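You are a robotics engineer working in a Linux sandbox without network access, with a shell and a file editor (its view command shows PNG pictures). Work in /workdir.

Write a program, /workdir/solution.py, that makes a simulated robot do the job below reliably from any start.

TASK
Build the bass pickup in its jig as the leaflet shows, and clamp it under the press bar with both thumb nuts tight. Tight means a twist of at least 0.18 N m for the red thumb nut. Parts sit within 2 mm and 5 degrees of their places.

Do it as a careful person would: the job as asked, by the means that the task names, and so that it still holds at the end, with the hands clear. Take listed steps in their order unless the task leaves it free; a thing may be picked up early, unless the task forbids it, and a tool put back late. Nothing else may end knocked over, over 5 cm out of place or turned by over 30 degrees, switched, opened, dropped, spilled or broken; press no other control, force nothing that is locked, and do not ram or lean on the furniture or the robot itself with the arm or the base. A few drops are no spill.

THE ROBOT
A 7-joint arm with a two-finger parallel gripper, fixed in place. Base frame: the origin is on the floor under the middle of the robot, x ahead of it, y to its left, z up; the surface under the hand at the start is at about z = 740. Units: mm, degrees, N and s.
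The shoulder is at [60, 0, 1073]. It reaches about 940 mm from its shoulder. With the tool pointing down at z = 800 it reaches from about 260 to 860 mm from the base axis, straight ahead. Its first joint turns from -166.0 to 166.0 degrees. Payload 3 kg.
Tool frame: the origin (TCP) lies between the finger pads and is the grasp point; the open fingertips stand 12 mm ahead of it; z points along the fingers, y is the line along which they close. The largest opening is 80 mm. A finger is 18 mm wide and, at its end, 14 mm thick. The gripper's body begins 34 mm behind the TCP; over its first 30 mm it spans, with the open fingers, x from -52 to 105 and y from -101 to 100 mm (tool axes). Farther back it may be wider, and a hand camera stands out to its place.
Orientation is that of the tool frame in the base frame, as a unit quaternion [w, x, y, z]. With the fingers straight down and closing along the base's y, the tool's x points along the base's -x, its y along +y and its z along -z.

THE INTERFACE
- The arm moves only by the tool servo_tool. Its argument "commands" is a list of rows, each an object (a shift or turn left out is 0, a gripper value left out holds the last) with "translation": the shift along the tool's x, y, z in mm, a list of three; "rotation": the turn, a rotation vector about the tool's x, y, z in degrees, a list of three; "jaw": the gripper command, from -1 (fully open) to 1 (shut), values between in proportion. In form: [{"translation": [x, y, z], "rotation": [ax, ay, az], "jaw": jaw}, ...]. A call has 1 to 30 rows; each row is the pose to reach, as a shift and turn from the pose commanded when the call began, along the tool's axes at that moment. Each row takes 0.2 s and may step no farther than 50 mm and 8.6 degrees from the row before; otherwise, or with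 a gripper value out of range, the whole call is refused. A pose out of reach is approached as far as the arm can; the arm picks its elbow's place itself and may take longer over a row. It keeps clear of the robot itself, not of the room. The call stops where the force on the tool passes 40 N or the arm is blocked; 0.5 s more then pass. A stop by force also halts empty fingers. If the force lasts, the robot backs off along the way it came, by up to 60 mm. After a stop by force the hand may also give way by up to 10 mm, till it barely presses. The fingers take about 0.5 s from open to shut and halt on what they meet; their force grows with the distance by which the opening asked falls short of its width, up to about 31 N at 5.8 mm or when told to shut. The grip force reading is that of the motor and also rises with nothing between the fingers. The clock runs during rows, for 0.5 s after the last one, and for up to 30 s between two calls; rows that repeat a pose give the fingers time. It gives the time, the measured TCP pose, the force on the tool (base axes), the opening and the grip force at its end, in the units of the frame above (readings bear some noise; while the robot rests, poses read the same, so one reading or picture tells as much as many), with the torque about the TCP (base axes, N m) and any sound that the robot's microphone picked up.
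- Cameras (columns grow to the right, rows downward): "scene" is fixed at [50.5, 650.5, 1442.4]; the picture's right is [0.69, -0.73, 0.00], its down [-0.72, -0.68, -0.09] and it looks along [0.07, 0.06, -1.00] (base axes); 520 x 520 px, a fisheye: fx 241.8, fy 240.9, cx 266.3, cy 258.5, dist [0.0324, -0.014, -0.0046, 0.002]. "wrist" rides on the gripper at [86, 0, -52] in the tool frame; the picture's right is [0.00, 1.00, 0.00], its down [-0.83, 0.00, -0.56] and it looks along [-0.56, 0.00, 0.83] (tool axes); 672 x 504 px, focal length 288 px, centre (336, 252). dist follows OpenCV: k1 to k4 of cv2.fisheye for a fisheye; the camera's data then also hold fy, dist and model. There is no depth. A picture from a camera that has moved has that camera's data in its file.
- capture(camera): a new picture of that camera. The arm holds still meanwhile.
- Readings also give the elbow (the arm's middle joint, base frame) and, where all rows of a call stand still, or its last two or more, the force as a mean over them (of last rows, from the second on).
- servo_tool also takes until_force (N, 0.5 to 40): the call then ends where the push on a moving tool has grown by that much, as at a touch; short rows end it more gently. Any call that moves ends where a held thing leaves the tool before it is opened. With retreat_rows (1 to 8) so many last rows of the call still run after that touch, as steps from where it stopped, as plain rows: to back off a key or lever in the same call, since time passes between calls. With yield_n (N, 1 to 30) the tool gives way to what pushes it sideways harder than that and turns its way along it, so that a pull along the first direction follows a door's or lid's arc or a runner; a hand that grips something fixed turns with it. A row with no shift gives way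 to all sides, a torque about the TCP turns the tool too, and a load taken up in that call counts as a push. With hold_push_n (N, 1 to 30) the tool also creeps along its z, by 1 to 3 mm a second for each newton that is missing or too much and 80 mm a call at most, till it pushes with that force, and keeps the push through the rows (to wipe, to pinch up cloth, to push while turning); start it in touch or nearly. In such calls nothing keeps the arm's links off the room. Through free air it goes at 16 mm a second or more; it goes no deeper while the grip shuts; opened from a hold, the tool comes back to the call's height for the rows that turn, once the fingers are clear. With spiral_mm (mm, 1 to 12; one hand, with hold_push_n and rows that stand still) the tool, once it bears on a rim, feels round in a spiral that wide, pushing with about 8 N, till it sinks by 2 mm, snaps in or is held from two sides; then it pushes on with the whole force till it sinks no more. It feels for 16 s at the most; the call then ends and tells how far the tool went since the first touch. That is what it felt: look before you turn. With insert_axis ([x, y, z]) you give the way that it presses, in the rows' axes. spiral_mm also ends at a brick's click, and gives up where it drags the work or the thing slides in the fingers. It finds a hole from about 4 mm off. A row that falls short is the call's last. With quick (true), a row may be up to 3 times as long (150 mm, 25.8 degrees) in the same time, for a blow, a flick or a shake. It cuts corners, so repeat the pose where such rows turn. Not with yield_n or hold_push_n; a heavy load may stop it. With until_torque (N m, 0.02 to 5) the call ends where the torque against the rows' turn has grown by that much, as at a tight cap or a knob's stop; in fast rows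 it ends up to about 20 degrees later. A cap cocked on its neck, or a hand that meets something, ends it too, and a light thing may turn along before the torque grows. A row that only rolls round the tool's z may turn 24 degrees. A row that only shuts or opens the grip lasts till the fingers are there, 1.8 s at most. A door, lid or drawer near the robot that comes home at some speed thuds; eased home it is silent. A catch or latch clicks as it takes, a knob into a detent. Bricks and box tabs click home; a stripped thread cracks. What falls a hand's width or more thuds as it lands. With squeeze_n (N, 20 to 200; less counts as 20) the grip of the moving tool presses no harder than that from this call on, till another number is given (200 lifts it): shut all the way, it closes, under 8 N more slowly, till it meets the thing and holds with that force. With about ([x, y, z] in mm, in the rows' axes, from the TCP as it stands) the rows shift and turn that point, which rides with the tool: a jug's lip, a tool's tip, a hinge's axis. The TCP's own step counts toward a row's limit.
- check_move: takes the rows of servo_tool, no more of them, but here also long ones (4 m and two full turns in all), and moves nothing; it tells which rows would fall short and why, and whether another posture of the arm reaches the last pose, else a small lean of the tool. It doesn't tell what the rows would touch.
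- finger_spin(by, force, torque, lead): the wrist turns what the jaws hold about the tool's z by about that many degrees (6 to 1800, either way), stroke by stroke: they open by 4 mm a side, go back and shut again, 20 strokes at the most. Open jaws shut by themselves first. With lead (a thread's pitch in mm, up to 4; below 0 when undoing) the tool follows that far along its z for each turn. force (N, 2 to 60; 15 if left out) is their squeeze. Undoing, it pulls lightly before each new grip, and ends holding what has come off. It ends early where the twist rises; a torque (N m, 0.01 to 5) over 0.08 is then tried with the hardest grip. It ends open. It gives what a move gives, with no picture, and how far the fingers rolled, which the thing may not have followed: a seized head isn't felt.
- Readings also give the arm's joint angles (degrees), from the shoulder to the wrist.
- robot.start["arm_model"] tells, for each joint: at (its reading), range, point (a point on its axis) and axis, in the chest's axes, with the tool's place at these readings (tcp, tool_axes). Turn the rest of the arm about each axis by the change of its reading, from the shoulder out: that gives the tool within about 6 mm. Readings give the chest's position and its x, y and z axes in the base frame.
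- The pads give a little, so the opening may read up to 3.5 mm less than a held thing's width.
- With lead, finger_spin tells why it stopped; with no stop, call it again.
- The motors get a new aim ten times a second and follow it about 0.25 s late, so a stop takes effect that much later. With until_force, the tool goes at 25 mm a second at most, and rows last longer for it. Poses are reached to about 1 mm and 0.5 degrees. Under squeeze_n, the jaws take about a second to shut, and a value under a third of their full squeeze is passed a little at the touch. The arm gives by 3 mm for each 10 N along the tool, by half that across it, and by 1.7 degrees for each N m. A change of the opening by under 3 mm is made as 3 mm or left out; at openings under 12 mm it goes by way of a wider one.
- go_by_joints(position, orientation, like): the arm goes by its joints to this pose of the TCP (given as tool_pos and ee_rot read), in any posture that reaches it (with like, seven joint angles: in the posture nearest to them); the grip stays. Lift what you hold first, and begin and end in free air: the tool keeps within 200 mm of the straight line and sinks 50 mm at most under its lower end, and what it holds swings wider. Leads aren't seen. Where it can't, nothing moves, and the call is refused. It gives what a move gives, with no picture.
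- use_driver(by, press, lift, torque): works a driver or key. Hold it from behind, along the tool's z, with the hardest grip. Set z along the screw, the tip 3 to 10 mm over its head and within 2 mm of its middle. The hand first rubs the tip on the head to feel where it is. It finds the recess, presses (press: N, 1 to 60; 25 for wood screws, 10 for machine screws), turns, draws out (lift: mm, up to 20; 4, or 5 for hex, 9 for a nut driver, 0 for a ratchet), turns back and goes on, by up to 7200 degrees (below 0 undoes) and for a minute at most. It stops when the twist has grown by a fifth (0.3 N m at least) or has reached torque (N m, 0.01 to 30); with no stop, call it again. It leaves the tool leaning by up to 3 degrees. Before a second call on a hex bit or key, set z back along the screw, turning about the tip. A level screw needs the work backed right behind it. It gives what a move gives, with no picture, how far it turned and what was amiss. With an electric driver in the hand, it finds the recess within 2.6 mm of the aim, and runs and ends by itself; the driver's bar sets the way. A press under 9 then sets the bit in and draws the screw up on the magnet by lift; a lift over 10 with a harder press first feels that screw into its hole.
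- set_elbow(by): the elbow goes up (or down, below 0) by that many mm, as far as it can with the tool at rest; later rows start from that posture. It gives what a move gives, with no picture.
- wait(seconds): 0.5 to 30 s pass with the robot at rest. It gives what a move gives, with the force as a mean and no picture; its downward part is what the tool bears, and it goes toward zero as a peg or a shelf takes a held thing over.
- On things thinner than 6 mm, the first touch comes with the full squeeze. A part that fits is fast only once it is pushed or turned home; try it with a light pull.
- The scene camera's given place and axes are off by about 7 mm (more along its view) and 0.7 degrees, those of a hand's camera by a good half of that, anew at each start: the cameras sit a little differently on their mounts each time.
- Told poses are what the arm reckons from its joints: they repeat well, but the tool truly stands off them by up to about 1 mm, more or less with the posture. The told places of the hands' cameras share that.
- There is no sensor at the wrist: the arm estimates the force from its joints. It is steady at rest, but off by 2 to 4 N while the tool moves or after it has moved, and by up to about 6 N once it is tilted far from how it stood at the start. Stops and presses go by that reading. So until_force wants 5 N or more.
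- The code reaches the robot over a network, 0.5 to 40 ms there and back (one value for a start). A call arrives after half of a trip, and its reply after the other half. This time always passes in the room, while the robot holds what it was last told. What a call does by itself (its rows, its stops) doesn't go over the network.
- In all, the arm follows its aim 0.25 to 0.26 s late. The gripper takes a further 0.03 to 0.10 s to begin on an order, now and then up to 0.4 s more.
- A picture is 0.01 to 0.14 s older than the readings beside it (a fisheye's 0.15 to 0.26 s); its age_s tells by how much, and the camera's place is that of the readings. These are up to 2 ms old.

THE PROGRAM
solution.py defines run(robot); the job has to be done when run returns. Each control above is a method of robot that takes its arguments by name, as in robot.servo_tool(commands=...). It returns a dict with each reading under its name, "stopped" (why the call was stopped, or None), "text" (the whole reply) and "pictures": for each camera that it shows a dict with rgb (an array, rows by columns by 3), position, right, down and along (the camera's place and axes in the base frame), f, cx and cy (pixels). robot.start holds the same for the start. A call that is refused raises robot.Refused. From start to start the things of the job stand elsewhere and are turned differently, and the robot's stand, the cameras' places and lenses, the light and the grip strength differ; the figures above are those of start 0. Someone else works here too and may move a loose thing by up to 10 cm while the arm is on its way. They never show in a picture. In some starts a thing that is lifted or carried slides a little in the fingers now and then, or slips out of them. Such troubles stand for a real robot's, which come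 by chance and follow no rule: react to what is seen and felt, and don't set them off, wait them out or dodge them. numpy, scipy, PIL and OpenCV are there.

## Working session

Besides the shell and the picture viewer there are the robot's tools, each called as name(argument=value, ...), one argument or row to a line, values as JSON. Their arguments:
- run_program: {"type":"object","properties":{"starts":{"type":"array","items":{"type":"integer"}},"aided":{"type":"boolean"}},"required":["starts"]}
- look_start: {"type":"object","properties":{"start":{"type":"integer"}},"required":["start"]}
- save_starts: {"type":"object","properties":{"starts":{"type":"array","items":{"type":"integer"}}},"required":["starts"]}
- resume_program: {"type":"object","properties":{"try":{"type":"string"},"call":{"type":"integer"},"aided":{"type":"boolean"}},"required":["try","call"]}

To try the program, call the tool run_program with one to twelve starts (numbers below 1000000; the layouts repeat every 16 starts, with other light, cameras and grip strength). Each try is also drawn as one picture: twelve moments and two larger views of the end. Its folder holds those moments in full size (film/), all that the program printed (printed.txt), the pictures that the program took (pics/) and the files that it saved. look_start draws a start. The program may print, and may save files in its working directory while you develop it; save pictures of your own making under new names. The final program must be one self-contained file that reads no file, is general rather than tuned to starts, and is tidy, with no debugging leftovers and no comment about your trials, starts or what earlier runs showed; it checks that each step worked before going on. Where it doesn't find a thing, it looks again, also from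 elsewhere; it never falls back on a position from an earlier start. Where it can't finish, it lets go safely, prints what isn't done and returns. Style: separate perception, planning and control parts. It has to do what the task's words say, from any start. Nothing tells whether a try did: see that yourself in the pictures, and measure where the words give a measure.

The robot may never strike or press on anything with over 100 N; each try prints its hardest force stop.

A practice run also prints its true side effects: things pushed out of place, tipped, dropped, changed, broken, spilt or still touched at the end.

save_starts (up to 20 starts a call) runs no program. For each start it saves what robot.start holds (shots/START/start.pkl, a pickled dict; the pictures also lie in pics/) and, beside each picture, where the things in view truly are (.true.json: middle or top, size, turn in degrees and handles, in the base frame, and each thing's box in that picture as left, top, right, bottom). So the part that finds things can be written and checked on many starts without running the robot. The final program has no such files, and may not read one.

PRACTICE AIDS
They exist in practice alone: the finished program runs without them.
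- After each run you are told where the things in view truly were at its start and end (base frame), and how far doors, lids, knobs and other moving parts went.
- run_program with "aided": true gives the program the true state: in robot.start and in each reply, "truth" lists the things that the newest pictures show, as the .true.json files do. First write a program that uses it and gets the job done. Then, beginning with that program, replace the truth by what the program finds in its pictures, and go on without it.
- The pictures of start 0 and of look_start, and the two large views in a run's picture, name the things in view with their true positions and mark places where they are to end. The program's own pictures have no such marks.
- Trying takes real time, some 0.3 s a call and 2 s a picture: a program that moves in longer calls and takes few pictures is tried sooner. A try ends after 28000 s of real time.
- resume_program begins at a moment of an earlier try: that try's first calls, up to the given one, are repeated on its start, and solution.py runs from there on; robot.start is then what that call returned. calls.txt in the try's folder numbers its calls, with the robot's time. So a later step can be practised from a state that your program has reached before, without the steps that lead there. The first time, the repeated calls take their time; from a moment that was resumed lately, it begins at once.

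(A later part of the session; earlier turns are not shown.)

```bash
cd /workdir && cat src/20_find.py src/25_things.py
```

```text
MAP_PITCH = 2                     # mm between the cells of an edge map
CLEAR_ROWS = 325                  # the fingers hide nothing above this row of a picture
SIGHT = 480.0                     # farther from the camera, small things are too coarse to tell


def edge_map(views, area, z, contrast):
    """The edges at height z within area (two corners), from all views together.

    Each cell holds the direction of the change toward contrast, and the doubled direction of any change. Edges at
    other heights fall on different cells in different views, and so fade.
    """
    low, high = np.floor(area[0]), np.floor(area[1])
    size = (high - low).astype(int) // MAP_PITCH * MAP_PITCH
    total = np.zeros((size[1], size[0], 5), np.float32)
    for view in views:
        first = np.clip(view.eye[:2, 3] - SIGHT - low, 0, size).astype(int)
        last = np.clip(view.eye[:2, 3] + SIGHT - low, 0, size).astype(int)
        if np.any(last - first < 8):
            continue
        x, y = np.meshgrid(*(np.arange(a, b, dtype=np.float32) for a, b in zip(first, last)))
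        to_eye = (inverse(view.eye) @ shift(*low, z)).astype(np.float32)
        right, down, depth = (row[0] * x + row[1] * y + row[3] for row in to_eye[:3])
        away = np.sqrt(right ** 2 + down ** 2 + depth ** 2)
        u, v = (a / np.maximum(depth, 1) * view.focal + float(c) for a, c in zip((right, down), view.centre))
        weight = (u > 3) & (u < view.image.shape[1] - 4) & (v > 3) & (v < CLEAR_ROWS) & (away < SIGHT)
        weight = weight * np.minimum(250 / away, 1.3) ** 4
        top = np.log(cv2.GaussianBlur(view.sample(np.dstack([u, v])), (0, 0), 0.8) + 25)
        gx, gy = cv2.Sobel(top, -1, 1, 0, scale=1 / 8), cv2.Sobel(top, -1, 0, 1, scale=1 / 8)
        sx, sy = gx @ np.float32(contrast), gy @ np.float32(contrast)
        xx, yy, xy = (product @ np.ones(3, np.float32) for product in (gx * gx, gy * gy, gx * gy))
        signed, doubled = weight / np.sqrt(sx * sx + sy * sy + 0.06 ** 2), weight / (xx + yy + 0.05 ** 2)
        layers = [sx * signed, sy * signed, (xx - yy) * doubled, 2 * xy * doubled, weight]
        total[first[1]:last[1], first[0]:last[0]] += np.dstack(layers)
    mean = total[..., :4] / (total[..., 4:] + 0.03)
    return cv2.resize(mean, tuple(size // MAP_PITCH), interpolation=cv2.INTER_AREA), low


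def top_pattern(walls, yaw, half):
    """What the upper borders of the walls look like in an edge map."""
    pattern = np.zeros((2 * half + 1, 2 * half + 1, 4), np.float32)
    axes = turn(z=yaw)[:2, :2]
    for wall in walls:
        spots, (nx, ny) = wall.xy @ axes.T / MAP_PITCH + half, axes @ wall.outward.T
        zero = np.zeros_like(nx)
        signed, doubled = np.c_[-nx, -ny, zero, zero], np.c_[zero, zero, nx * nx - ny * ny, 2 * nx * ny]
        values = signed if any(wall.contrast) else doubled
        for corner in itertools.product((0, 1), repeat=2):
            cells = np.floor(spots).astype(int) + corner
            np.add.at(pattern, (cells[:, 1], cells[:, 0]), values * np.prod(1 - np.abs(spots - cells), axis=1)[:, None])
    return pattern / sum(len(wall.xy) for wall in walls)


def likely_poses(shape, views, area, foot_z, count, contrast=BRIGHTER, yaws=(0, 180)):
    """The level poses in the area at which the shape's top matches the views best."""
    walls = [wall for wall in shape.walls if len(wall.xy) and not wall.capped]
    radius = max(np.linalg.norm(wall.xy, axis=1).max() for wall in walls)
    half = int(radius / MAP_PITCH) + 2
    top_z = foot_z + np.average([wall.z1 for wall in walls], weights=[len(wall.xy) for wall in walls])
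    edges, low = edge_map(views, area + np.array([[-1], [1]]) * half * MAP_PITCH, top_z, contrast)
    best, best_yaw = -1.0, 0.0
    for yaw in np.arange(*yaws, 360 if shape.round else math.degrees(4 / radius)):
        score = cv2.matchTemplate(edges, top_pattern(walls, yaw, half), cv2.TM_CCORR)
        best, best_yaw = np.maximum(best, score), np.where(score > best, yaw, best_yaw)
    rows, columns = np.nonzero((best == ndimage.maximum_filter(best, 7)) & (best > 0.08))
    order = np.argsort(-best[rows, columns])[:count]
    return [(float(best[r, c]), level(*(low + (np.array([c, r]) + half + 0.25) * MAP_PITCH), foot_z, best_yaw[r, c]))
            for r, c in zip(rows[order], columns[order])]


def best_views(views, shape, pose, count, solids=()):
    """The nearest views that show a good part of this thing's top."""
    spots = apply(pose, corners(slab(*0.7 * shape.half, shape.height, shape.height)))
    showing = [view for view in views if distance(view.eye, pose) < SIGHT and view.shows(spots, solids).mean() >= 0.5]
    return sorted(showing, key=lambda view: distance(view.eye, pose))[:count]


def square(point, half):
    return np.array([point[:2] - half, point[:2] + half])


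def fit_jig(view, near=None):
    """The jig as one view shows it, told by its blue fence, or None."""
    if near is None:
        area, good, shown = square(view.on_plane((view.centre[0], CLEAR_ROWS / 2), TABLE_Z), 280), 0.75, 0.6
    else:
        area, good, shown = square(near[:3, 3], 30), 0.5, 0.4
    for _, pose in likely_poses(JIG, [view], area, TABLE_Z + JIG_HEIGHT, 1, contrast=(-0.7, 0, 0.7)):
        fit = fit_pose(JIG, pose, [view], (2, 2, 6, 0.5, 0.5, 2), Thing(JIG, pose).solids()[2:])
        if fit.quality > good and fit.share > shown:
            return fit
    return None


def calibrate(camera, views, jig):
    """Finds the camera's true place on the tool from views of the jig from several sides. Gives the jig's pose."""
    fits = [fit_jig(view, jig) for view in views]
    jig = level(*jig[:2, 3], TABLE_Z + JIG_HEIGHT, yaw_of(jig))
    for _ in range(2):
        fits = sorted((fit for fit in fits if fit and fit.quality > 0.5), key=lambda fit: -fit.quality)
        fits = fits[:4] + [fit for fit in fits[4:] if fit.quality > 0.75]
        if len(fits) < 4:
            return None
        start, mount = jig, camera.mount

        def misfit(steps):
            camera.mount = nudged(mount, steps[6:])
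            pose = nudged(start, steps[:6])
            seen = []
            for fit in fits:
                edges, offset, weight = fit.matches[0]
                found = edges.pixels + offset[:, None] * edges.across
                moved = edges.at(facing_like(pose, fit.pose))
                seen.append(0.15 * np.sqrt(weight) * ((moved - found) * edges.across).sum(1))
            expected = np.r_[pose[2, :2] / 0.001, (pose[2, 3] - TABLE_Z - JIG_HEIGHT) / 0.8,
                             step_between(CAMERA_MOUNT, camera.mount) / MOUNT_SPREAD]
            return np.concatenate(seen + [expected])

        steps = np.zeros(12)
        for _ in range(4):
            now = misfit(steps)
            slope = np.stack([(misfit(steps + 0.01 * axis) - now) / 0.01 for axis in np.eye(12)], 1)
            steps -= np.linalg.lstsq(slope, now, rcond=None)[0]
        misfit(steps)
        jig = nudged(start, steps[:6])
        fits = [fit_pose(JIG, jig, [view], (1, 1, 1, 0.3, 0.3, 0.4), Thing(JIG, jig).solids()[2:]) for view in views]
    return level(*jig[:3, 3], yaw_of(jig))


def find_leaflet(views, jig, table_z):
    """The leaflet that leans back behind the jig, told by its long white lower edge, or None."""
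    facing = facing_like(jig, turn(z=bearing_of(jig) - 90))
    area, yaws = square(apply(facing, (0, 170, 0)), 190), yaw_of(facing) + np.array([-25, 25])
    for score, foot in likely_poses(LEAFLET_FOOT, views, area, table_z + 4, 1, yaws=yaws):
        if score > 0.2:
            pose, near = foot @ LEAFLET_SLOPE, best_views(views, LEAFLET_FOOT, foot, 6)
            pose = fit_pose(LEAFLET, pose, near, (1, 2, 2, 0.5, 0.3, 0.6)).pose
            along = np.arange(-420.0, 421.0, 4.0)
            margin, before = (apply(pose, [(x, y, 0) for x in along]) for y in (6, -12))
            white = 0.0
            for view in views:
                paper, bench = (view.sample(view.project(points)).mean(1) for points in (margin, before))
                white += (view.shows(margin) & view.shows(before)) * np.sign(paper - 1.4 * bench)
            middle = along[np.argmax(ndimage.uniform_filter1d(np.tanh(white / 2), 105, mode='constant'))]
            return Thing(LEAFLET, fit_pose(LEAFLET, pose @ shift(middle), near, (4, 1, 1, 0.5, 0.3, 0.4)).pose)
    return None


def colours(shape, pose, view, solids=()):
    """Colours on a thing's top and on the table round it, or None where too little of them shows."""
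    (half_x, half_y), rim = shape.half, shape.walls[0]
    grid = np.array(list(itertools.product(np.linspace(-0.8, 0.8, 15), np.linspace(-0.7, 0.7, 7)))) * [half_x, half_y]
    if shape.round:
        grid = grid[np.linalg.norm(grid, axis=1) < 0.75 * half_x]
    for wall in shape.walls[1:]:
        if wall.z0 == wall.z1 and any(wall.contrast):
            grid = grid[np.ptp(wall.xy[:, 0]) / 2 + 1.5 < np.linalg.norm(grid - wall.xy.mean(0), axis=1)]
    top = apply(pose, np.c_[grid, np.full(len(grid), rim.z1)])
    ring = np.array([heading(angle) for angle in range(0, 360, 8)])
    ring = apply(pose, ring / np.abs(ring).max(1, keepdims=True) * [half_x + 9, half_y + 9, 0])
    top, ring = top[view.shows(top, solids)], ring[view.shows(ring, list(solids) + Thing(shape, pose).solids(), 1.5)]
    if len(top) < 0.4 * len(grid) or len(ring) < 10:
        return None
    return view.sample(view.project(top)), view.sample(view.project(ring))


@dataclass
class Appearance:
    """One way in which a kind of thing shows from afar."""
    shape: Shape
    tint: tuple                   # ranges of its top's brightness, redness and yellowness, as log ratios to the bench
    outline: Shape = None         # what stands for it in the search, where that is not its own shape
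    within: np.ndarray = field(default_factory=shift)   # its pose in the frame of that outline
    least_score: float = 0.25
    contrast: tuple = BRIGHTER


APPEARANCES = [Appearance(HOLDER, ((0.4, 1.2), (0.05, 0.3), (0.15, 0.45))),
               Appearance(COVER, ((0.5, 1.6), (-0.12, 0.12), (-0.1, 0.25))),
               Appearance(BAR, ((-0.3, 0.7), (0.15, 0.6), (0.05, 0.4))),
               Appearance(PLATE, ((0.1, 1.6), (-0.15, 0.3), (0.1, 0.9))),
               Appearance(REST, ((0.3, 1.0), (0.05, 0.3), (0.15, 0.45))),
               Appearance(NUT, ((-0.4, 0.8), (0.4, 1.5), (-0.1, 0.3))),
               Appearance(COIL, ((-0.8, 0.4), (-0.1, 0.12), (-0.1, 0.12))),
               Appearance(COIL_ON_EDGE, ((-0.6, 1.4), (0.2, 1.2), (0.1, 0.9)), least_score=0.55, contrast=REDDER),
               Appearance(MAGNET, ((-0.3, 1.6), (-0.1, 0.1), (-0.1, 0.12)), LYING_MAGNET, ON_ITS_SIDE, least_score=0.5),
               Appearance(MAGNET, ((0.1, 1.6), (-0.1, 0.1), (-0.1, 0.12)), STANDING_MAGNET)]
STOCK = {COIL.name: 2, MAGNET.name: 8, NUT.name: 2}       # of all else there is one
NUT_LIKENESS = 0.65               # the least agreement in colours that tells how a nut lies
BENCH_AREA = np.array([[-100.0, -620.0], [1020.0, 940.0]])


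def has_tint(shape, tint, pose, views, solids):
    """Whether the top of a thing at this pose has that tint."""
    samples = [found for found in (colours(shape, pose, view, solids) for view in views) if found]
    if not samples:
        return False
    red, green, blue = np.median([np.log(np.median(top, 0) + 10) - np.log(np.median(ring, 0) + 10)
                                  for top, ring in samples], axis=0)
    seen = (red + green + blue) / 3, red - green, green - blue
    return all(low < value < high for value, (low, high) in zip(seen, tint))


def resting_spread(shape, pose, spread):
    """How far a thing at rest may be off along its six axes, if it may be off by spread along the bench."""
    if tilt_of(pose) > 80:
        return 0.3, spread, spread, 3 * spread, 0, 0
    spin = 0 if shape.round else spread * max(1, 43 / shape.half[0])
    return (spread, spread, 1, 1.5, 1, spin) if tilt_of(pose) > 3 else (spread, spread, 0.3, 0, 0, spin)


def fit_resting(shape, guess, views, solids):
    """Fits a thing that lies flat on the bench or, where that fits much better, propped up on something."""
    flat = fit_pose(shape, guess, views, resting_spread(shape, guess, 1.5), solids)
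    if shape.round or shape not in PARTS or flat.quality > 0.8:
        return flat
    fits = []
    for way in (heading(angle)[:2] for angle in range(0, 360, 45)):
        raised = guess @ shift(z=7) @ turn(*way * math.degrees(7 / (np.abs(way) @ shape.half[::-1])))
        fit = fit_pose(shape, raised, views, (2, 2, 2, 3, 2, 2), solids)
        heights = apply(fit.pose, corners(slab(*shape.half, 0, 0)))[:, 2] - guess[2, 3]
        if abs(heights.min()) < 2.5 and np.ptp(heights) > 8:
            fits.append(fit)
    best = max(fits, key=lambda fit: fit.quality, default=flat)
    return best if best.quality > flat.quality + 0.15 else flat


def inside(pose, area):
    return np.all((pose[:2, 3] > area[0]) & (pose[:2, 3] < area[1]))


def has_room(thing, others):
    """Whether the core of the thing lies outside all the others."""
    core = [(thing.pose, slab(*thing.shape.half / 2, 0.5, thing.shape.height - 1))]
    return Room(core).clearance(Room(solids_of(others))) > 0


def find_things(appearance, views, area, foot_z, others, count):
    """Up to count things of this appearance in the area, the clearest first, none of them inside one of the others."""
    found, outline = [], appearance.outline or appearance.shape
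    for score, guess in likely_poses(outline, views, area, foot_z, 3 * count + 20, appearance.contrast):
        if score < appearance.least_score or len(found) == count:
            break
        solids = solids_of(others + found)
        near = best_views(views, outline, guess, 3, solids)
        plain_to_see = score > appearance.least_score + 0.27          # glare can wash the tint out
        if (len(near) > 1 and radius_of(guess) > 300
                and (plain_to_see or has_tint(outline, appearance.tint, guess, near, solids))):
            fit = fit_resting(outline, guess, near, solids)
            thing = Thing(appearance.shape, fit.pose @ appearance.within)
            if fit.quality > 0.35 and has_room(thing, others + found):
                found.append(thing)
    return found


@functools.lru_cache(32)
def paint(view):
    """For each pixel, 1 where it is as red as a nut's head, 2 where it is as yellow as its collar, and else 0.

    Glare turns the head pink and the collar white.
    """
    tints = -np.diff(np.log(view.image + 10), axis=2)
    redness, yellowness = np.moveaxis(tints - np.median(tints, axis=(0, 1)), 2, 0)
    red = redness > 0.22 + np.clip(2.5 * yellowness, 0, 0.33)
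    return np.where((yellowness > 0.3) | (view.image[..., 1] > 225), 2, red).astype(np.uint8)


class NutPicture:
    """The red and yellow that a view shows on a patch round a point. The patch faces the camera."""
    REACH, PITCH = 30.0, 0.7

    def __init__(self, view, point, solids):
        steps = np.arange(0, 2 * self.REACH, self.PITCH)
        patch = frame(point, view.eye[:3, :3]) @ shift(-self.REACH, -self.REACH)
        grid = apply(patch, np.stack(np.meshgrid(steps, steps, [0]), -1)[:, :, 0])
        self.seen = view.sample(view.project(grid), paint(view), cv2.INTER_NEAREST)
        self.shown = view.shows(grid, solids)
        self.to_patch = inverse(patch)
        self.eye = apply(self.to_patch, view.eye[:3, 3])

    def likeness(self, pose):
        """How well that agrees with a nut at this pose, from 0 to 1."""
        pose, drawn = self.to_patch @ pose, np.zeros_like(self.seen)
        collar_nearer = apply(inverse(pose), self.eye)[2] < 5
        for colour in (1, 2) if collar_nearer else (2, 1):
            rays = apply(pose, NUT_HULLS[colour - 1]) - self.eye
            cells = (self.eye - rays * self.eye[2] / rays[:, 2:])[:, :2] / self.PITCH
            cv2.fillConvexPoly(drawn, cv2.convexHull(np.rint(16 * cells).astype(np.int32)), colour, shift=4)
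        counted = self.shown & ((drawn > 0) | (self.seen == 1))
        return (drawn == self.seen)[counted].sum() / (counted.sum() + 30)


def fit_nut(guess, views, solids):
    """Fits a nut by its colours, in whichever way it rests: as guessed, unless another way fits clearly better."""
    head, floor = apply(guess, NUT_HEAD), nut_floor(guess)
    pictures = [NutPicture(view, head, solids) for view in views]

    def climb(tilt, yaw):
        @functools.cache
        def fit_at(x, y, turned):
            pose = level(head[0] + x, head[1] + y, floor, yaw + 4 * turned) @ resting
            return Fit(pose, np.mean([picture.likeness(pose) for picture in pictures]))

        resting, place, axes = tilted_nut(tilt), np.zeros(3), np.eye(3)[:3 if tilt % 180 else 2]
        for step in (4, 4, 4, 2, 2, 2, 1, 1, 1, 0.5, 0.5):
            place = max(place + step * np.vstack([np.zeros(3), axes, -axes]), key=lambda at: fit_at(*at).quality)
        return fit_at(*place)

    yaw = math.degrees(math.atan2(-guess[0, 1], guess[1, 1]))
    fits = [climb(tilt, yaw + more) for tilt in NUT_TILTS for more in range(0, 360, 60 if tilt % 180 else 360)]
    return max(fits, key=lambda fit: fit.quality + 0.15 / len(views) * (angle_between(fit.pose, guess) < 30))


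def broad_tops(things, table_z):
    """The heights of the tops on which a small part can come to rest."""
    room = Room(solids_of(things))
    tops = (2 * room.middles[:, 2] - room.lowest)[room.halves[:, :2].min(1) > 8]
    return np.unique(np.round(tops[tops < table_z + 55]))


def red_spots(view, foot_z):
    """Where on this level a nut would have to stand to show as one of the view's red spots of about its size."""
    _, _, boxes, middles = cv2.connectedComponentsWithStats(np.uint8(paint(view) == 1))
    points = view.on_plane(middles[1:], foot_z + NUT_HEAD[2])
    sizes = boxes[1:, cv2.CC_STAT_AREA] * (np.linalg.norm(points - view.eye[:3, 3], axis=1) / view.focal) ** 2
    return [level(x, y, foot_z) for x, y, _ in points[(sizes > 100) & (sizes < 1500)]]


def find_tipped_nuts(views, area, table_z, others):
    """The nuts in the area that have tipped over, on the bench or on another thing, the clearest first."""
    solids, tried, fits = solids_of(others), [], []
    room = Room(solids)
    for foot_z, view in itertools.product([table_z, *broad_tops(others, table_z)], views):
        for guess in red_spots(view, foot_z):
            borne = foot_z == table_z or Room([(guess, slab(4, 4, -1.5, 0))]).clearance(room) < 0
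            if (inside(guess, area) and borne and Room([(guess, slab(4, 4, 1.5, 12))]).clearance(room) > 0
                    and all(distance(guess, other) > 8 for other in tried)):
                tried.append(guess)
                near = best_views(views, NUT, guess, 3)
                fits += [fit_nut(guess, near, solids)] if len(near) > 1 else []
    nuts = []
    for fit in sorted(fits, key=lambda fit: -fit.quality):
        if fit.quality > NUT_LIKENESS and all(distance(fit.pose, nut.pose) > 24 for nut in nuts):
            nuts.append(Thing(NUT, fit.pose))
    return [nut for nut in nuts if nut.tipped]


def find_stray(appearance, views, area, table_z, others):
    """A part of this appearance that has come to rest on other things rather than on the bench, or None.

    A magnet lies flat on one broad top. A larger part may lie across several, at any height and aslant.
    """
    outline = MAGNET_OUTLINE if appearance.outline is LYING_MAGNET else appearance.outline or appearance.shape
    solids, best, best_merit = solids_of(others), None, 1.1
    room = Room(solids)
    if appearance.shape is MAGNET:
        heights, count = broad_tops(others, table_z), 100
        spread = (1.2, 1.2, 0.5, 0, 0, 0) if outline.round else (1.2, 1.2, 1, 0, 2, 4)
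        beneath, crown = slab(1, 1, -1.5, 0), slab(*0.7 * outline.half, 0.4 * outline.height, outline.height)
    else:
        heights, count, spread = table_z + np.arange(4, 58, 6), 3, (1.5, 1.5, 2.5, 5, 4, 2)
        beneath, crown = slab(*0.8 * outline.half, -10, 0), slab(5, 5, outline.height - 0.5, outline.height)
    for foot_z in heights:
        for score, guess in likely_poses(outline, views, area, foot_z, count, appearance.contrast):
            if (score < 0.22 or Room([(guess, beneath)]).clearance(room) > 0
                    or Room([(guess, crown)]).clearance(room) < -3):
                continue
            near = best_views(views, outline, guess, 4, solids)
            fit = fit_pose(outline, guess, near, spread, solids)
            if len(near) > 1 and score + fit.quality > best_merit and Room([(fit.pose, crown)]).clearance(room) > 0.5:
                best, best_merit = Thing(appearance.shape, fit.pose @ appearance.within), score + fit.quality
    return best


def least_quality(shape):
    """The quality of a fit from close by that tells a thing is there. Much of a magnet is as dark as the bench."""
    return 0.18 if shape is MAGNET else 0.3


def fit_hold(held, view, sway):
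    """How a part lies in the tool frame, or None if the view doesn't show it. It may have slid or swivelled."""
    shape, spin = held.shape, 0 if held.shape.round else 0.8
    near = fit_pose(shape, view.tool @ held.pose, [view], (0.8 * sway, 0.4, 0.3 * sway, 0.7 * sway, 1.2 * sway, spin))
    swivels = [shift(z=6) @ turn(y=angle) @ shift(z=-6) for angle in (0, 8, -8, 16, -16, 26, -26)]
    fits = [fit_pose(shape, view.tool @ swivel @ held.pose, [view], (2.5, 0.5, 2.5, 2, 3, spin))
            for swivel in swivels if near.quality < 0.65]
    best = max([near] + fits, key=lambda fit: fit.quality + 0.15 * (fit is near))
    return inverse(view.tool) @ best.pose if best.quality > least_quality(shape) else None


class Bench:
    """What is known of the things on the bench."""

    def __init__(self, jig, leaflet):
        self.jig = Thing(JIG, facing_like(jig, turn(z=bearing_of(jig) + 45)))
        self.table_z = jig[2, 3] - JIG_HEIGHT
        self.fixed, self.built, self.loose = [self.jig, leaflet], [], []

    def things(self, without=None):
        return [thing for thing in self.fixed + self.built + self.loose if thing is not without]

    def lying_about(self, shape):
        return [thing for thing in self.loose if thing.shape.name == shape.name]

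    def missing(self, shape):
        return STOCK.get(shape.name, 1) - sum(thing.shape.name == shape.name for thing in self.things())

    def outline(self):
        """A polygon that is sure to lie on the bench, since things stand at all its corners."""
        feet = [apply(thing.pose, corners(thing.shape.boxes[0]))[:, :2] for thing in [self.jig] + self.loose]
        return cv2.convexHull(np.vstack(feet).astype(np.float32))

    def refit(self, thing, views, spread=2.0):
        """Sharpens a thing's pose from these views. Tells whether it may be there: it shows, or would be hidden."""
        shape, solids = thing.shape, solids_of(self.things(thing))
        near = best_views(views, shape, thing.pose, 3, solids)
        if shape is NUT and near:
            fit = fit_nut(thing.pose, near, solids)
            if fit.quality > NUT_LIKENESS and abs(tilt_of(fit.pose) - tilt_of(thing.pose)) > 60:
                return False
            if thing.tipped:
                moved = math.dist(apply(fit.pose, NUT_HEAD), apply(thing.pose, NUT_HEAD))
                return fit.quality > NUT_LIKENESS / 3 and moved < shape.half[0]
        fit = fit_pose(shape, thing.pose, near, resting_spread(shape, thing.pose, spread), solids)
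        if fit.quality > least_quality(shape):
            thing.pose = fit.pose
        return fit.quality > least_quality(shape) or not near

    def update(self, views, area):
        """Finds the loose things in the area anew, as far as the views show it. A holder may be hidden, but stays."""
        shown = [thing for thing in self.loose
                 if inside(thing.pose, area) and best_views(views, thing.shape, thing.pose, 1)]
        others = [thing for thing in self.things() if thing.shape is not NUT or thing not in shown]
        self.loose = [thing for thing in self.loose if thing not in shown]
        if self.missing(NUT):
            self.loose += find_tipped_nuts(views, area, self.table_z, others)[:self.missing(NUT)]
        for appearance in APPEARANCES:
            count = self.missing(appearance.shape)
            if count:
                self.loose += find_things(appearance, views, area, self.table_z, self.things(), count)
        for thing in shown:
            if self.missing(thing.shape) and (thing.shape not in PARTS
                                              or has_room(thing, self.things()) and self.refit(thing, views, 1.0)):
                self.loose.append(thing)

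    def add_strays(self, views, area):
        """Looks in the area for missing parts that lie on top of other things."""
        for appearance in APPEARANCES:
            if appearance.shape in PARTS and self.missing(appearance.shape):
                self.loose += filter(None, [find_stray(appearance, views, area, self.table_z, self.things())])

    def on_top_of_something(self, thing):
        return lowest_point(thing.solids()) > self.table_z + 3
```

```bash
cd /workdir && cat src/30_reach.py src/40_plan.py
```

```text
# ======================================================================================================================
# Planning
# ======================================================================================================================

SHOULDER = np.array([60.0, 0.0, 1073.0])
UPPER_ARM, FOREARM, ELBOW_OFFSET = 316.0, 384.0, 82.5
WRIST_BEHIND, WRIST_ASIDE = 207.0, 88.0
POINT_DOWN = turn(y=180)
ROW_SHIFT, ROW_TURN = 40.0, 7.5   # the longest steps that a row is given


def pointing_down(position, yaw=0.0, lean=0.0):
    """A tool pose. The camera looks toward yaw; lean swings the fingers that way too."""
    return level(*position, yaw) @ turn(y=-lean) @ POINT_DOWN


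def looking_at(point, yaw, lean, away):
    """The tool pose that has this point in the middle of the picture, that far from the camera."""
    tool = pointing_down((0, 0, 0), yaw, lean)
    return shift(*(point - apply(tool @ CAMERA_MOUNT, (0, 0, away)))) @ tool


def radius_of(pose):
    return math.dist(pose[:2, 3], SHOULDER[:2])


def bearing_of(pose):
    return math.degrees(math.atan2(pose[1, 3] - SHOULDER[1], pose[0, 3] - SHOULDER[0]))


def around_base(bearing, radius, z):
    return np.r_[SHOULDER[:2], z] + radius * heading(bearing)


def link_angle(link, other, span):
    """The angle, in radians, between a link's own axis and the line from the shoulder to the wrist."""
    return math.acos((link ** 2 + span ** 2 - other ** 2) / (2 * link * span)) + math.asin(ELBOW_OFFSET / link)


def arm_joints(tool, slack=2.0):
    """The joint angles for a tool pose with the elbow straight up, or None where the arm doesn't get there at ease."""
    upper, fore = math.hypot(UPPER_ARM, ELBOW_OFFSET), math.hypot(FOREARM, ELBOW_OFFSET)
    along, forearm = tool[:3, 2], turn(z=bearing_of(tool)) @ turn(y=90)
    for _ in range(6):
        x, y, z = along @ forearm[:3, :3]
        twist = math.atan(x * y / (x * x + 0.02))
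        bend = math.atan2(x * math.cos(twist) + y * math.sin(twist), z)
        hand = forearm @ turn(z=math.degrees(twist)) @ turn(y=math.degrees(bend))
        wrist = tool[:3, 3] - WRIST_BEHIND * along + WRIST_ASIDE * hand[:3, 0] - SHOULDER
        span = min(max(math.hypot(*wrist), 100), upper + fore - 1e-6)
        swing, slope = math.atan2(wrist[1], wrist[0]), math.atan2(math.hypot(*wrist[:2]), wrist[2])
        lift, dip = slope - link_angle(upper, fore, span), slope + link_angle(fore, upper, span)
        forearm = turn(z=math.degrees(swing)) @ turn(y=math.degrees(dip))
    joints = np.r_[np.degrees([swing, lift, 0, dip - lift, twist, bend]), wrap(yaw_of(inverse(hand) @ tool) + 45) - 45]
    at_ease = (span < upper + fore - slack and joints[1] < 96 and joints[3] < 171 and hand[:3, 2] @ along > 0.97
               and -28 < joints[5] < 160 and -195 < joints[6] < 105)
    return joints if at_ease else None


def to_polar(tool):
    """A tool pose as the arm likes to move: bearing, radius, height, lean sideways, lean inward, spin."""
    local = turn(z=-bearing_of(tool)) @ tool @ POINT_DOWN
    lean = unit(np.cross([0, 0, 1], local[:3, 2])) * tilt_of(local)
    spin = yaw_of(turn(*-lean) @ local)
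    return np.array([bearing_of(tool), radius_of(tool), tool[2, 3], lean[0], lean[1], wrap(spin - 45) + 45])


def from_polar(polar):
    return level(*around_base(*polar[:3]), polar[0]) @ turn(*polar[3:5]) @ turn(z=polar[5]) @ POINT_DOWN


def line(a, b, pace=ROW_SHIFT):
    """Poses on the straight way from a to b, at most pace apart."""
    step = step_between(a, b)
    count = max(1, math.ceil(np.linalg.norm(step[:3]) / pace), math.ceil(np.linalg.norm(step[3:]) / ROW_TURN))
    return [nudged(a, step * k / count) for k in range(1, count + 1)]


def sweep(a, b, pace=ROW_SHIFT):
    """Poses on the way round the base from a to b, both in polar form."""
    change = b - a
    length = np.linalg.norm([math.radians(change[0]) * max(a[1], b[1]), change[1], change[2]])
    angle = abs(change[0] + change[5]) + np.linalg.norm(change[3:5]) + abs(change[0]) * 0.3
    count = math.ceil(max(length / pace, angle / ROW_TURN) - 1e-6)
    return [from_polar(a + change * k / count) for k in range(1, count + 1)]


# How high above a part's foot the fingers end when it is taken to be fitted: low enough to hold it, high enough to
# set it in between its neighbours.
GRIP_HEIGHT = {PLATE: 0.6, COIL: 9.0, COIL_ON_EDGE: 9.0, MAGNET: 11.0, COVER: 6.0, BAR: 3.0, NUT: 4.5}
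LEANS = (0, 10, -10, 20, -20, 28, -28, 35, -35, 45, -45)
LEAST_GAP = 1.5
ROOMY = 9.0                       # a wider gap than this is no better
MOST_LEAN = 31.0                  # leaning farther toward the camera, the hand would set it on the bench
LEAST_LEAN = -49.0                # leaning farther the other way, it would set its own body on the bench
NEAR = 220.0                      # parts this near to one that can't be got at are cleared away
SAFE_HEIGHT = 27.0                # above the bench, a hand passes over any loose thing, wherever it has been put
CARRY_HEIGHT = SAFE_HEIGHT + 2
CARRY_PACE = 25.0                 # the longest step of a row with a part in the fingers


@dataclass
class Grasp:
    tool: np.ndarray              # in the part's frame
    opening: float


def finger_edge(point, yaw, lean):
    """The tool pose at which the lowest edge of the fingertips lies at this point."""
    return pointing_down(point, yaw, lean) @ shift(-9 * np.sign(lean), 0, -FINGERTIP)


def grip(shape, height, offset=0.0, lean=0.0, roll=0.0, spare=14.0):
    """A grasp across a part, at offset along it, whose fingers end at this height over its foot."""
    opening = 2 * shape.half[1] + spare
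    tool = shift(offset) @ turn(x=roll) @ pointing_down((0, 0, 0), 0, lean) @ shift(z=6 - FINGERTIP)
    return Grasp(shift(z=height - lowest_point(hand_solids(tool, opening)[:2])) @ tool, opening)


@functools.cache
def fitting_grips(shape):
    """(drawback, grasp) pairs that are upright and near the middle, as fitting the part needs them."""
    return [(abs(x) + (14 - spare) / 2, grip(shape, GRIP_HEIGHT[shape], x, spare=spare))
            for x in (0, -3, 3) for spare in (14, 7)]


@functools.cache
def moving_grips(shape, propped):
    """(drawback, grasp) pairs that are good enough to carry the part elsewhere."""
    if shape is PLATE:
        heights, leans, rolls = (-1.5 if propped else GRIP_HEIGHT[PLATE],), (0,), (0,)
    elif shape.round:
        heights, leans, rolls = (2.5, 7.0, shape.height - 5), LEANS, (0, -24, 24) if shape is MAGNET else (0,)
    else:
        most = math.degrees((shape.height - 6) / (2 * shape.half[1] + 22))
        heights, leans, rolls = (1.5, 5.0), LEANS, (0, -most / 2, most / 2, -most, most)
    offsets = (0, -4, 4) if shape.round else np.linspace(-1, 1, 7) * min(shape.half[0] - 12, 50)
    choices = [((abs(x) + abs(roll) * 2.7) / (1 if shape.round else 8) + abs(lean) / 4 + (14 - spare) / 2 + height / 8,
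                grip(shape, height, x, lean, roll, spare))
               for height, x, lean, roll, spare in itertools.product(heights, offsets, leans, rolls, (14, 7))]
    return [(drawback, grasp) for drawback, grasp in choices
            if apply(grasp.tool, (0, 0, 6))[2] < max(shape.height + 1.5, 8)
            and Room(hand_solids(grasp.tool, 2 * shape.half[1])[:2]).lowest.max() < max(shape.height - 4, 1)]


@functools.cache
def righting_grips():
    """(drawback, grasp) pairs for a fallen magnet, with the hand leaning along it far enough to stand it up."""
    return [((14 - spare) / 2 + 2 * height,
             Grasp(inverse(ON_ITS_SIDE) @ finger_edge((4.5, 0, height), 0, LEAST_LEAN), 2 * MAGNET.half[1] + spare))
            for spare in (14, 7) for height in (0.8, 2.4)]


@functools.cache
def fallen_grips(angles):
    """(drawback, grasp) pairs that carry a fallen magnet: by its sides at angle 0, else by its rims or ends."""
    grips, offsets = [], np.arange(-9, 10, 1.5)
    for angle, lean, height, x, spare in itertools.product(angles, LEANS[:7], (0.8, 2.4), offsets, (14, 7)):
        along, across = np.abs(heading(angle)[:2])
        tool = inverse(ON_ITS_SIDE) @ turn(z=angle) @ finger_edge((x - 9 * np.sign(lean), 0, height), 0, lean)
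        aside, _, depth = apply(inverse(tool), (0, 0, MAGNET.height / 2))
        on_the_pads = depth < FINGERTIP - 1.7 and abs(aside) < (9.1 if max(along, across) > 0.96 else 6.5)
        if on_the_pads and (angle == 0 or spare == 7):
            drawback = abs(x) + abs(lean) / 4 + 2 * height + (14 - spare) / 2
            grips.append((drawback, Grasp(tool, 19 * across + 9.5 * along + spare)))
    return grips


@functools.cache
def tipped_grips(tilt, righting):
    """(drawback, grasp) pairs across the head of a tipped nut. Righting ones let the hand turn it up by a quarter."""
    nut, grips = Thing(NUT, tilted_nut(tilt)), []
    yaws, leans = range(0, 360, 15 if tilt == 180 else 180), (LEAST_LEAN, -20, 0, 20, MOST_LEAN)
    for yaw, lean, height, spare in itertools.product(yaws, leans, (0.8, 3.2), (14, 7)):
        opening = 2 * NUT.half[1] + spare
        tool = pointing_down(apply(nut.pose, NUT_HEAD), yaw, lean) @ shift(z=6 - FINGERTIP)
        tool = shift(z=max(0, height - lowest_point(hand_solids(tool, opening)[:2]))) @ tool
        if not righting or tilt_of(release_poses(as_gripped(nut, tool))[1]) < tilt - 45:
            grips.append((abs(lean + 15) / 8 + height + (14 - spare) / 2, Grasp(inverse(nut.pose) @ tool, opening)))
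    return grips


def upright_grips(thing, table_z):
    """(drawback, grasp) pairs for a propped-up part with the hand upright and the raised edge still on the pad."""
    shape, flat = thing.shape, level(*thing.pose[:2, 3], table_z, yaw_of(thing.pose))
    grips = [(2 + abs(x) / 8 + (14 - spare) / 2, grip(shape, 0.6, x, spare=spare))
             for x in np.linspace(-1, 1, 9) * max(0, shape.half[0] - 12) for spare in (14, 7)]
    return [(drawback, Grasp(inverse(thing.pose) @ flat @ grasp.tool, grasp.opening)) for drawback, grasp in grips
            if all(apply(thing.pose, (grasp.tool[0, 3], side * shape.half[1], 0))[2] < table_z + 17 for side in SIDES)]


def alike(thing, tool):
    """The tool poses, in the part's frame, that grip it in the same way as this one."""
    if thing.fallen:
        return [tool, END_FOR_END @ tool]
    if thing.tipped:
        return [tool]
    if thing.shape.round:
        return [turn(z=yaw) @ tool for yaw in range(0, 360, 15)]
    return [tool, tool @ turn(z=180)]


def as_gripped(thing, tool):
    """The part in the tool frame, once the pads have centred it and turned it square to them."""
    hold = inverse(tool) @ thing.pose
    if thing.fallen:
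        hold = shift(y=-apply(hold, (0, 0, MAGNET.height / 2))[1]) @ hold
        return Thing(MAGNET, hold if hold[1, 1] > 0 else hold @ END_FOR_END)
    up = unit(hold[:3, 2] * [1, 0, 1]) if thing.shape.round else hold[:3, 2]
    along = unit(np.cross([0, 1, 0], up))
    height = np.clip(apply(inverse(hold), (0, 0, 6))[2], 0, thing.shape.height)
    between_pads = apply(hold, (0, 0, height)) * [1, 0, 1]
    return Thing(thing.shape, frame(between_pads - height * up, np.c_[along, np.cross(up, along), up]))


def held_crosswise(held):
    return held.shape is MAGNET and abs(held.pose[1, 2]) > 0.15


def release_poses(held):
    """How a held part is let go over a level spot, and how it then comes to rest.

    A part that is a little aslant settles by itself. Where the hand can't lean far enough to stand it up, a magnet is
    laid down, and a nut is set on its rim or else on its head.
    """
    lean = math.degrees(math.atan2(held.pose[2, 0], -held.pose[2, 2]))
    if held.shape is NUT:
        for tilt in (0, 90, -90, 180):
            beyond = wrap(lean - tilt) - np.clip(wrap(lean - tilt), LEAST_LEAN, MOST_LEAN)
            if abs(beyond) < 15:
                return tilted_nut(tilt + beyond), turn(z=180 * (tilt < 0)) @ tilted_nut(abs(tilt))
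    beyond, aslant = lean % 360 - MOST_LEAN, shift()
    if held.shape is MAGNET and 15 < beyond < 120 or held_crosswise(held):
        return ON_ITS_SIDE, ON_ITS_SIDE
    if held.shape is MAGNET and 0 < beyond <= 15:
        aslant = turn(y=beyond)
    if held.shape is PLATE:
        aslant = turn(x=-math.degrees(math.asin(held.pose[1, 2])))
    return shift(z=-lowest_point(Thing(held.shape, aslant).solids())) @ aslant, shift()


def fit_for_fitting(held):
    """Whether a part is held upright, near its middle and high enough to be set into its seat."""
    tool = inverse(held.pose)
    tips = apply(tool, (0, 0, FINGERTIP))
    return (tilt_of(tool @ POINT_DOWN) < 4 and abs(tips[0]) < 5.5
            and GRIP_HEIGHT[held.shape] - (1.2 if held.shape is PLATE else 2.5) < tips[2] < held.shape.height)


class Planner:
    """Plans moves among the things that stay where they are."""

    def __init__(self, things, table_z):
        self.things, self.table_z = things, table_z
        self.room = Room(solids_of(things))

    def leeway(self, tool, opening):
        """How clear the hand is at this pose, coming from above; below zero where it can't get there."""
        hand = Room(hand_solids(tool, opening))
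        if hand.lowest[:2].min() < self.table_z or hand.lowest[2:].min() < self.table_z + 4:
            return -1.0
        gap = hand.clearance(self.room, ROOMY)
        column = (shift(z=height) @ tool for height in np.linspace(0, SAFE_HEIGHT + 3, 4))
        if gap > 0 and -105 < to_polar(tool)[5] < 195 and all(arm_joints(pose) is not None for pose in column):
            return gap
        return -1.0

    def best_grasp(self, thing, choices, least=LEAST_GAP):
        """Of these (drawback, grasp) pairs, each turned every way that the part allows, the roomiest, or None."""
        best, best_merit = None, -math.inf
        for drawback, grasp in sorted(choices, key=lambda choice: choice[0]):
            if best_merit >= ROOMY - drawback - 1:
                break
            for tool in alike(thing, grasp.tool):
                leeway = self.leeway(thing.pose @ tool, grasp.opening)
                merit = leeway - drawback - abs(to_polar(thing.pose @ tool)[5] - 70) / 150
                if leeway >= least and merit > best_merit:
                    best, best_merit = Grasp(tool, grasp.opening), merit
        return best

    def fitting_grasp(self, thing, least=LEAST_GAP):
        """A grasp with which the part can be fitted or, if it has fallen over, turned up. Or None."""
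        if thing.fallen:
            return self.best_grasp(thing, righting_grips(), least)
        if thing.tipped:
            return self.best_grasp(thing, tipped_grips(round(tilt_of(thing.pose)), True), least)
        return self.best_grasp(thing, fitting_grips(thing.shape), least) if tilt_of(thing.pose) < 3 else None

    def moving_grasp(self, thing, least=LEAST_GAP):
        """A grasp with which the part can be carried elsewhere, or None."""
        if thing.fallen:
            return (self.best_grasp(thing, fallen_grips((0,)), least)
                    or self.best_grasp(thing, fallen_grips(range(15, 170, 5)), least))
        if thing.tipped:
            return self.best_grasp(thing, tipped_grips(round(tilt_of(thing.pose)), False), least)
        if tilt_of(thing.pose) > 3:
            return self.best_grasp(thing, moving_grips(thing.shape, True) + upright_grips(thing, self.table_z), least)
        return self.best_grasp(thing, moving_grips(thing.shape, False), least)

    def lowest_hold(self, held, seat):
        """How high over its seat the held part is when the fingers can go no lower."""
        if held.shape is PLATE:
            return 0.0
        opening, tool = 2 * held.shape.half[1] + 6, seat @ inverse(held.pose)
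        return next((height for height in np.arange(0, 30, 0.25)
                     if Room(hand_solids(shift(z=height) @ tool, opening)).clearance(self.room) > 0.5), math.inf)

    def height_of(self, tool, solids):
        """How high over the bench the solids, which are given in the tool frame, are at this pose."""
        return lowest_point(riding_with(tool, solids)) - self.table_z

    def passes(self, poses, solids, least):
        """Whether at all the poses the solids are higher than any loose thing, and keep this gap to all things."""
        return all(self.height_of(tool, solids) > SAFE_HEIGHT - 4
                   and Room(riding_with(tool, solids)).clearance(self.room) > least for tool in poses)

    def route(self, start, goal, solids, pace=ROW_SHIFT):
        """Poses from start to goal: up, round the base and down, if possible with the arm at ease. Or None."""
        def raised(tool):
            polar = to_polar(tool)
            polar[2] += max(0, height - self.height_of(tool, solids))
            return [polar, np.r_[polar[0] + aside * (polar[1] > radius), min(polar[1], radius), polar[2:]]]

        found = None
        gaps, radii = ((5, 0), (1.2, -8), (1.2, 8)), (math.inf, 760, 700, 600, 500)
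        heights, upright_stops = (CARRY_HEIGHT, 45, 75, 130), ((), (2,), (3,), (2, 3))
        for (least, aside), radius, height, upright in itertools.product(gaps, radii, heights, upright_stops):
            stops = [to_polar(start), *raised(start), *raised(goal)[::-1], to_polar(goal)]
            for k in upright:
                stops[k] = stops[k] * [1, 1, 1, 0, 0, 1]
            legs = [sweep(a, b, 12) for a, b in itertools.pairwise(stops)]
            at_ease = [arm_joints(tool, 0.5) is not None for tool in itertools.chain([start], *legs)]
            easy = at_ease == sorted(at_ease)
            if (easy or found is None) and at_ease[-1] and self.passes(itertools.chain(*legs[1:-1]), solids, least):
                found = [tool for a, b in itertools.pairwise(stops) for tool in sweep(a, b, pace)]
                if easy:
                    break
        return found

    def low_route(self, start, goal, solids):
        """A route that keeps low until something is in the way, so that a part that slips has not far to fall."""
        way, low = self.route(start, goal, solids, CARRY_PACE), [start]
        for tool in way or ():
            tool = shift(z=CARRY_HEIGHT - self.height_of(tool, solids)) @ tool
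            if arm_joints(tool, 0.5) is None or not self.passes(line(low[-1], tool, 12), solids, 7):
                break
            if np.abs(step_between(low[-1], tool)).max() > 1.5:
                low += line(low[-1], tool)
        rest = len(low) > 2 and self.route(low[-2], goal, solids, CARRY_PACE)
        return low[1:-1] + rest if rest else way

    def free_place(self, held, tool, opening, outline, avoiding=()):
        """A near spot within the outline at which the held part can be set down and taken again, or None."""
        released, resting = release_poses(held)
        grid = [level(x, y, self.table_z) for x in range(0, 900, 20) for y in range(-600, 900, 20)
                if cv2.pointPolygonTest(outline, (x, y), True) > 0.5 * held.shape.half[0]]
        for middle in sorted(grid, key=lambda middle: distance(middle, tool)):
            if (not 400 < radius_of(middle) < 770 or Room([(middle, slab(30, 30, 0, 19))]).clearance(self.room) < 0
                    or any(distance(middle, thing.pose) < NEAR + 30 for thing in avoiding)):
                continue
            spots = [middle @ turn(z=yaw) for yaw in range(0, 360, 30)]
            spots.sort(key=lambda spot: angle_between(tool @ held.pose, spot @ released))
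            for spot in spots:
                hand, placed = spot @ released @ inverse(held.pose), Thing(held.shape, spot @ resting)
                rolled = [Thing(held.shape, spot @ turn(z=angle) @ resting) for angle in (-15, 15) if placed.fallen]
                lift = shift(z=max(0, self.table_z + 0.3 - lowest_point(hand_solids(hand, opening)[:2])))
                if (self.leeway(lift @ hand, opening) > 6 and Room(placed.solids()).clearance(self.room) > 15
                        and all(self.fitting_grasp(thing, 8) for thing in [placed] + rolled)):
                    return lift @ spot
        return None

    def slides(self, thing):
        """The ways along which a flat part can slide over the bench, as lists of shifts, the shortest first."""
        def gap(things, move):
            flat = Thing(thing.shape, level(*thing.pose[:2, 3] + move, self.table_z, yaw_of(thing.pose)))
            return Room(flat.solids()[:1]).clearance(things)

        room = Room(solids_of(other for other in self.things if gap(Room(other.solids()), 0) > -1))
        least = min(5.0, gap(room, 0) - 0.5)
        steps = [step for step in itertools.product((-8, 0, 8), repeat=2) if any(step)]
        queue, reached = [(0.0, [(0, 0)], None)], set()
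        while queue:
            cost, way, last = heapq.heappop(queue)
            if way[-1] not in reached and cost < 350:
                reached.add(way[-1])
                beside = gap(room, way[-1])
                if beside > least:
                    if gap(self.room, way[-1]) > 8:
                        yield np.array(way, float)
                    for step in steps:
                        more = math.hypot(*step) + max(0, 12 - beside) + 6 * (step != last)
                        heapq.heappush(queue, (cost + more, way + [(way[-1][0] + step[0], way[-1][1] + step[1])], step))

    def drag(self, thing):
        """Poses for the shut fingertips that slide a flat part to where it can be taken, or None."""
        ways = [way for way in self.slides(thing) if len(way) > 1]
        aims = (self.fitting_grasp, 5, 775), (self.moving_grasp, 5, 850), (self.moving_grasp, 3, 850)
        for grasp_at, least, farthest in aims:
            tried = []
            for way in ways:
                there = Thing(thing.shape, level(*thing.pose[:2, 3] + way[-1], self.table_z, yaw_of(thing.pose)))
                if radius_of(there.pose) < farthest and all(math.dist(way[-1], end) > len(tried) / 2 for end in tried):
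                    tried.append(way[-1])
                    poses = grasp_at(there, least) and self.pressing(thing, way)
                    if poses:
                        return poses
        return None

    def topple(self, thing):
        """Poses for the shut fingertips that draw the top of a coil on its edge aside until it falls flat, or None."""
        half, height = thing.shape.half[1], thing.shape.height
        for side, yaw in itertools.product(SIDES, (90, -90)):
            flat = Thing(COIL, thing.pose @ shift(y=side * (half + height / 2)))
            poses = [finger_edge(apply(thing.pose, (0, side * (half + 5 + y), height)), yaw_of(thing.pose) + yaw, 0)
                     for y in (0, 22)]
            if (Room(flat.solids()).clearance(self.room) > 5
                    and all(self.leeway(shift(z=2 - height) @ tool, 0) > 2 for tool in poses)):
                return poses
        return None

    def pressing(self, thing, way):
        """Poses for the shut fingertips on a part's top as it slides that way, with the least lean, or None."""
        offsets = (0,) if thing.shape.round else np.array([0, -0.3, 0.3, -0.55, 0.55]) * thing.shape.half[0]
        for lean, x, yaw in itertools.product(LEANS, offsets, (0, 180, 45, -45, 135, 90)):
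            points = apply(thing.pose, (x, 0, thing.shape.height)) + np.pad(way, ((0, 0), (0, 1)))
            poses = [finger_edge(point, bearing_of(thing.pose) + yaw, lean) for point in points]
            if all(self.leeway(shift(z=-1) @ tool, 0) > 2 for tool in poses):
                return poses
        return None


@dataclass
class Move:
    """What to do with a loose part: take it with a grasp, or drag it through some poses."""
    thing: Thing
    grasp: Grasp = None
    poses: list = None


def move_for(bench, things):
    """The easiest move that gets one of these things, or that gets it to where it can be taken. Or None."""
    planners = [(thing, Planner(bench.things(thing), bench.table_z)) for thing in things]
    for thing, planner in planners:
        poses = thing.shape is COIL_ON_EDGE and not bench.on_top_of_something(thing) and planner.topple(thing)
        if poses:
            return Move(thing, poses=poses)
    for choose, (thing, planner) in itertools.product((Planner.fitting_grasp, Planner.moving_grasp), planners):
        grasp = choose(planner, thing)
        if grasp:
            return Move(thing, grasp=grasp)
    for thing, planner in planners:
        flat = thing.shape not in (MAGNET, COIL_ON_EDGE) and not thing.tipped
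        poses = flat and not bench.on_top_of_something(thing) and planner.drag(thing)
        if poses:
            return Move(thing, poses=poses)
    return None


def next_move(bench, shape):
    """The next move toward getting a part of this shape, if need be by clearing its neighbours away. Or None."""
    wanted = sorted(bench.lying_about(shape), key=lambda thing: distance(thing.pose, bench.jig.pose))
    others = sorted((other for other in bench.loose if other.shape in PARTS and other not in wanted),
                    key=lambda other: distance(other.pose, wanted[0].pose))
    strays = [thing for thing in bench.loose if bench.on_top_of_something(thing)]
    groups = [strays, wanted] + [[other] for other in others if distance(other.pose, wanted[0].pose) < NEAR]
    return next(filter(None, (move_for(bench, things) for things in groups)), None)
```

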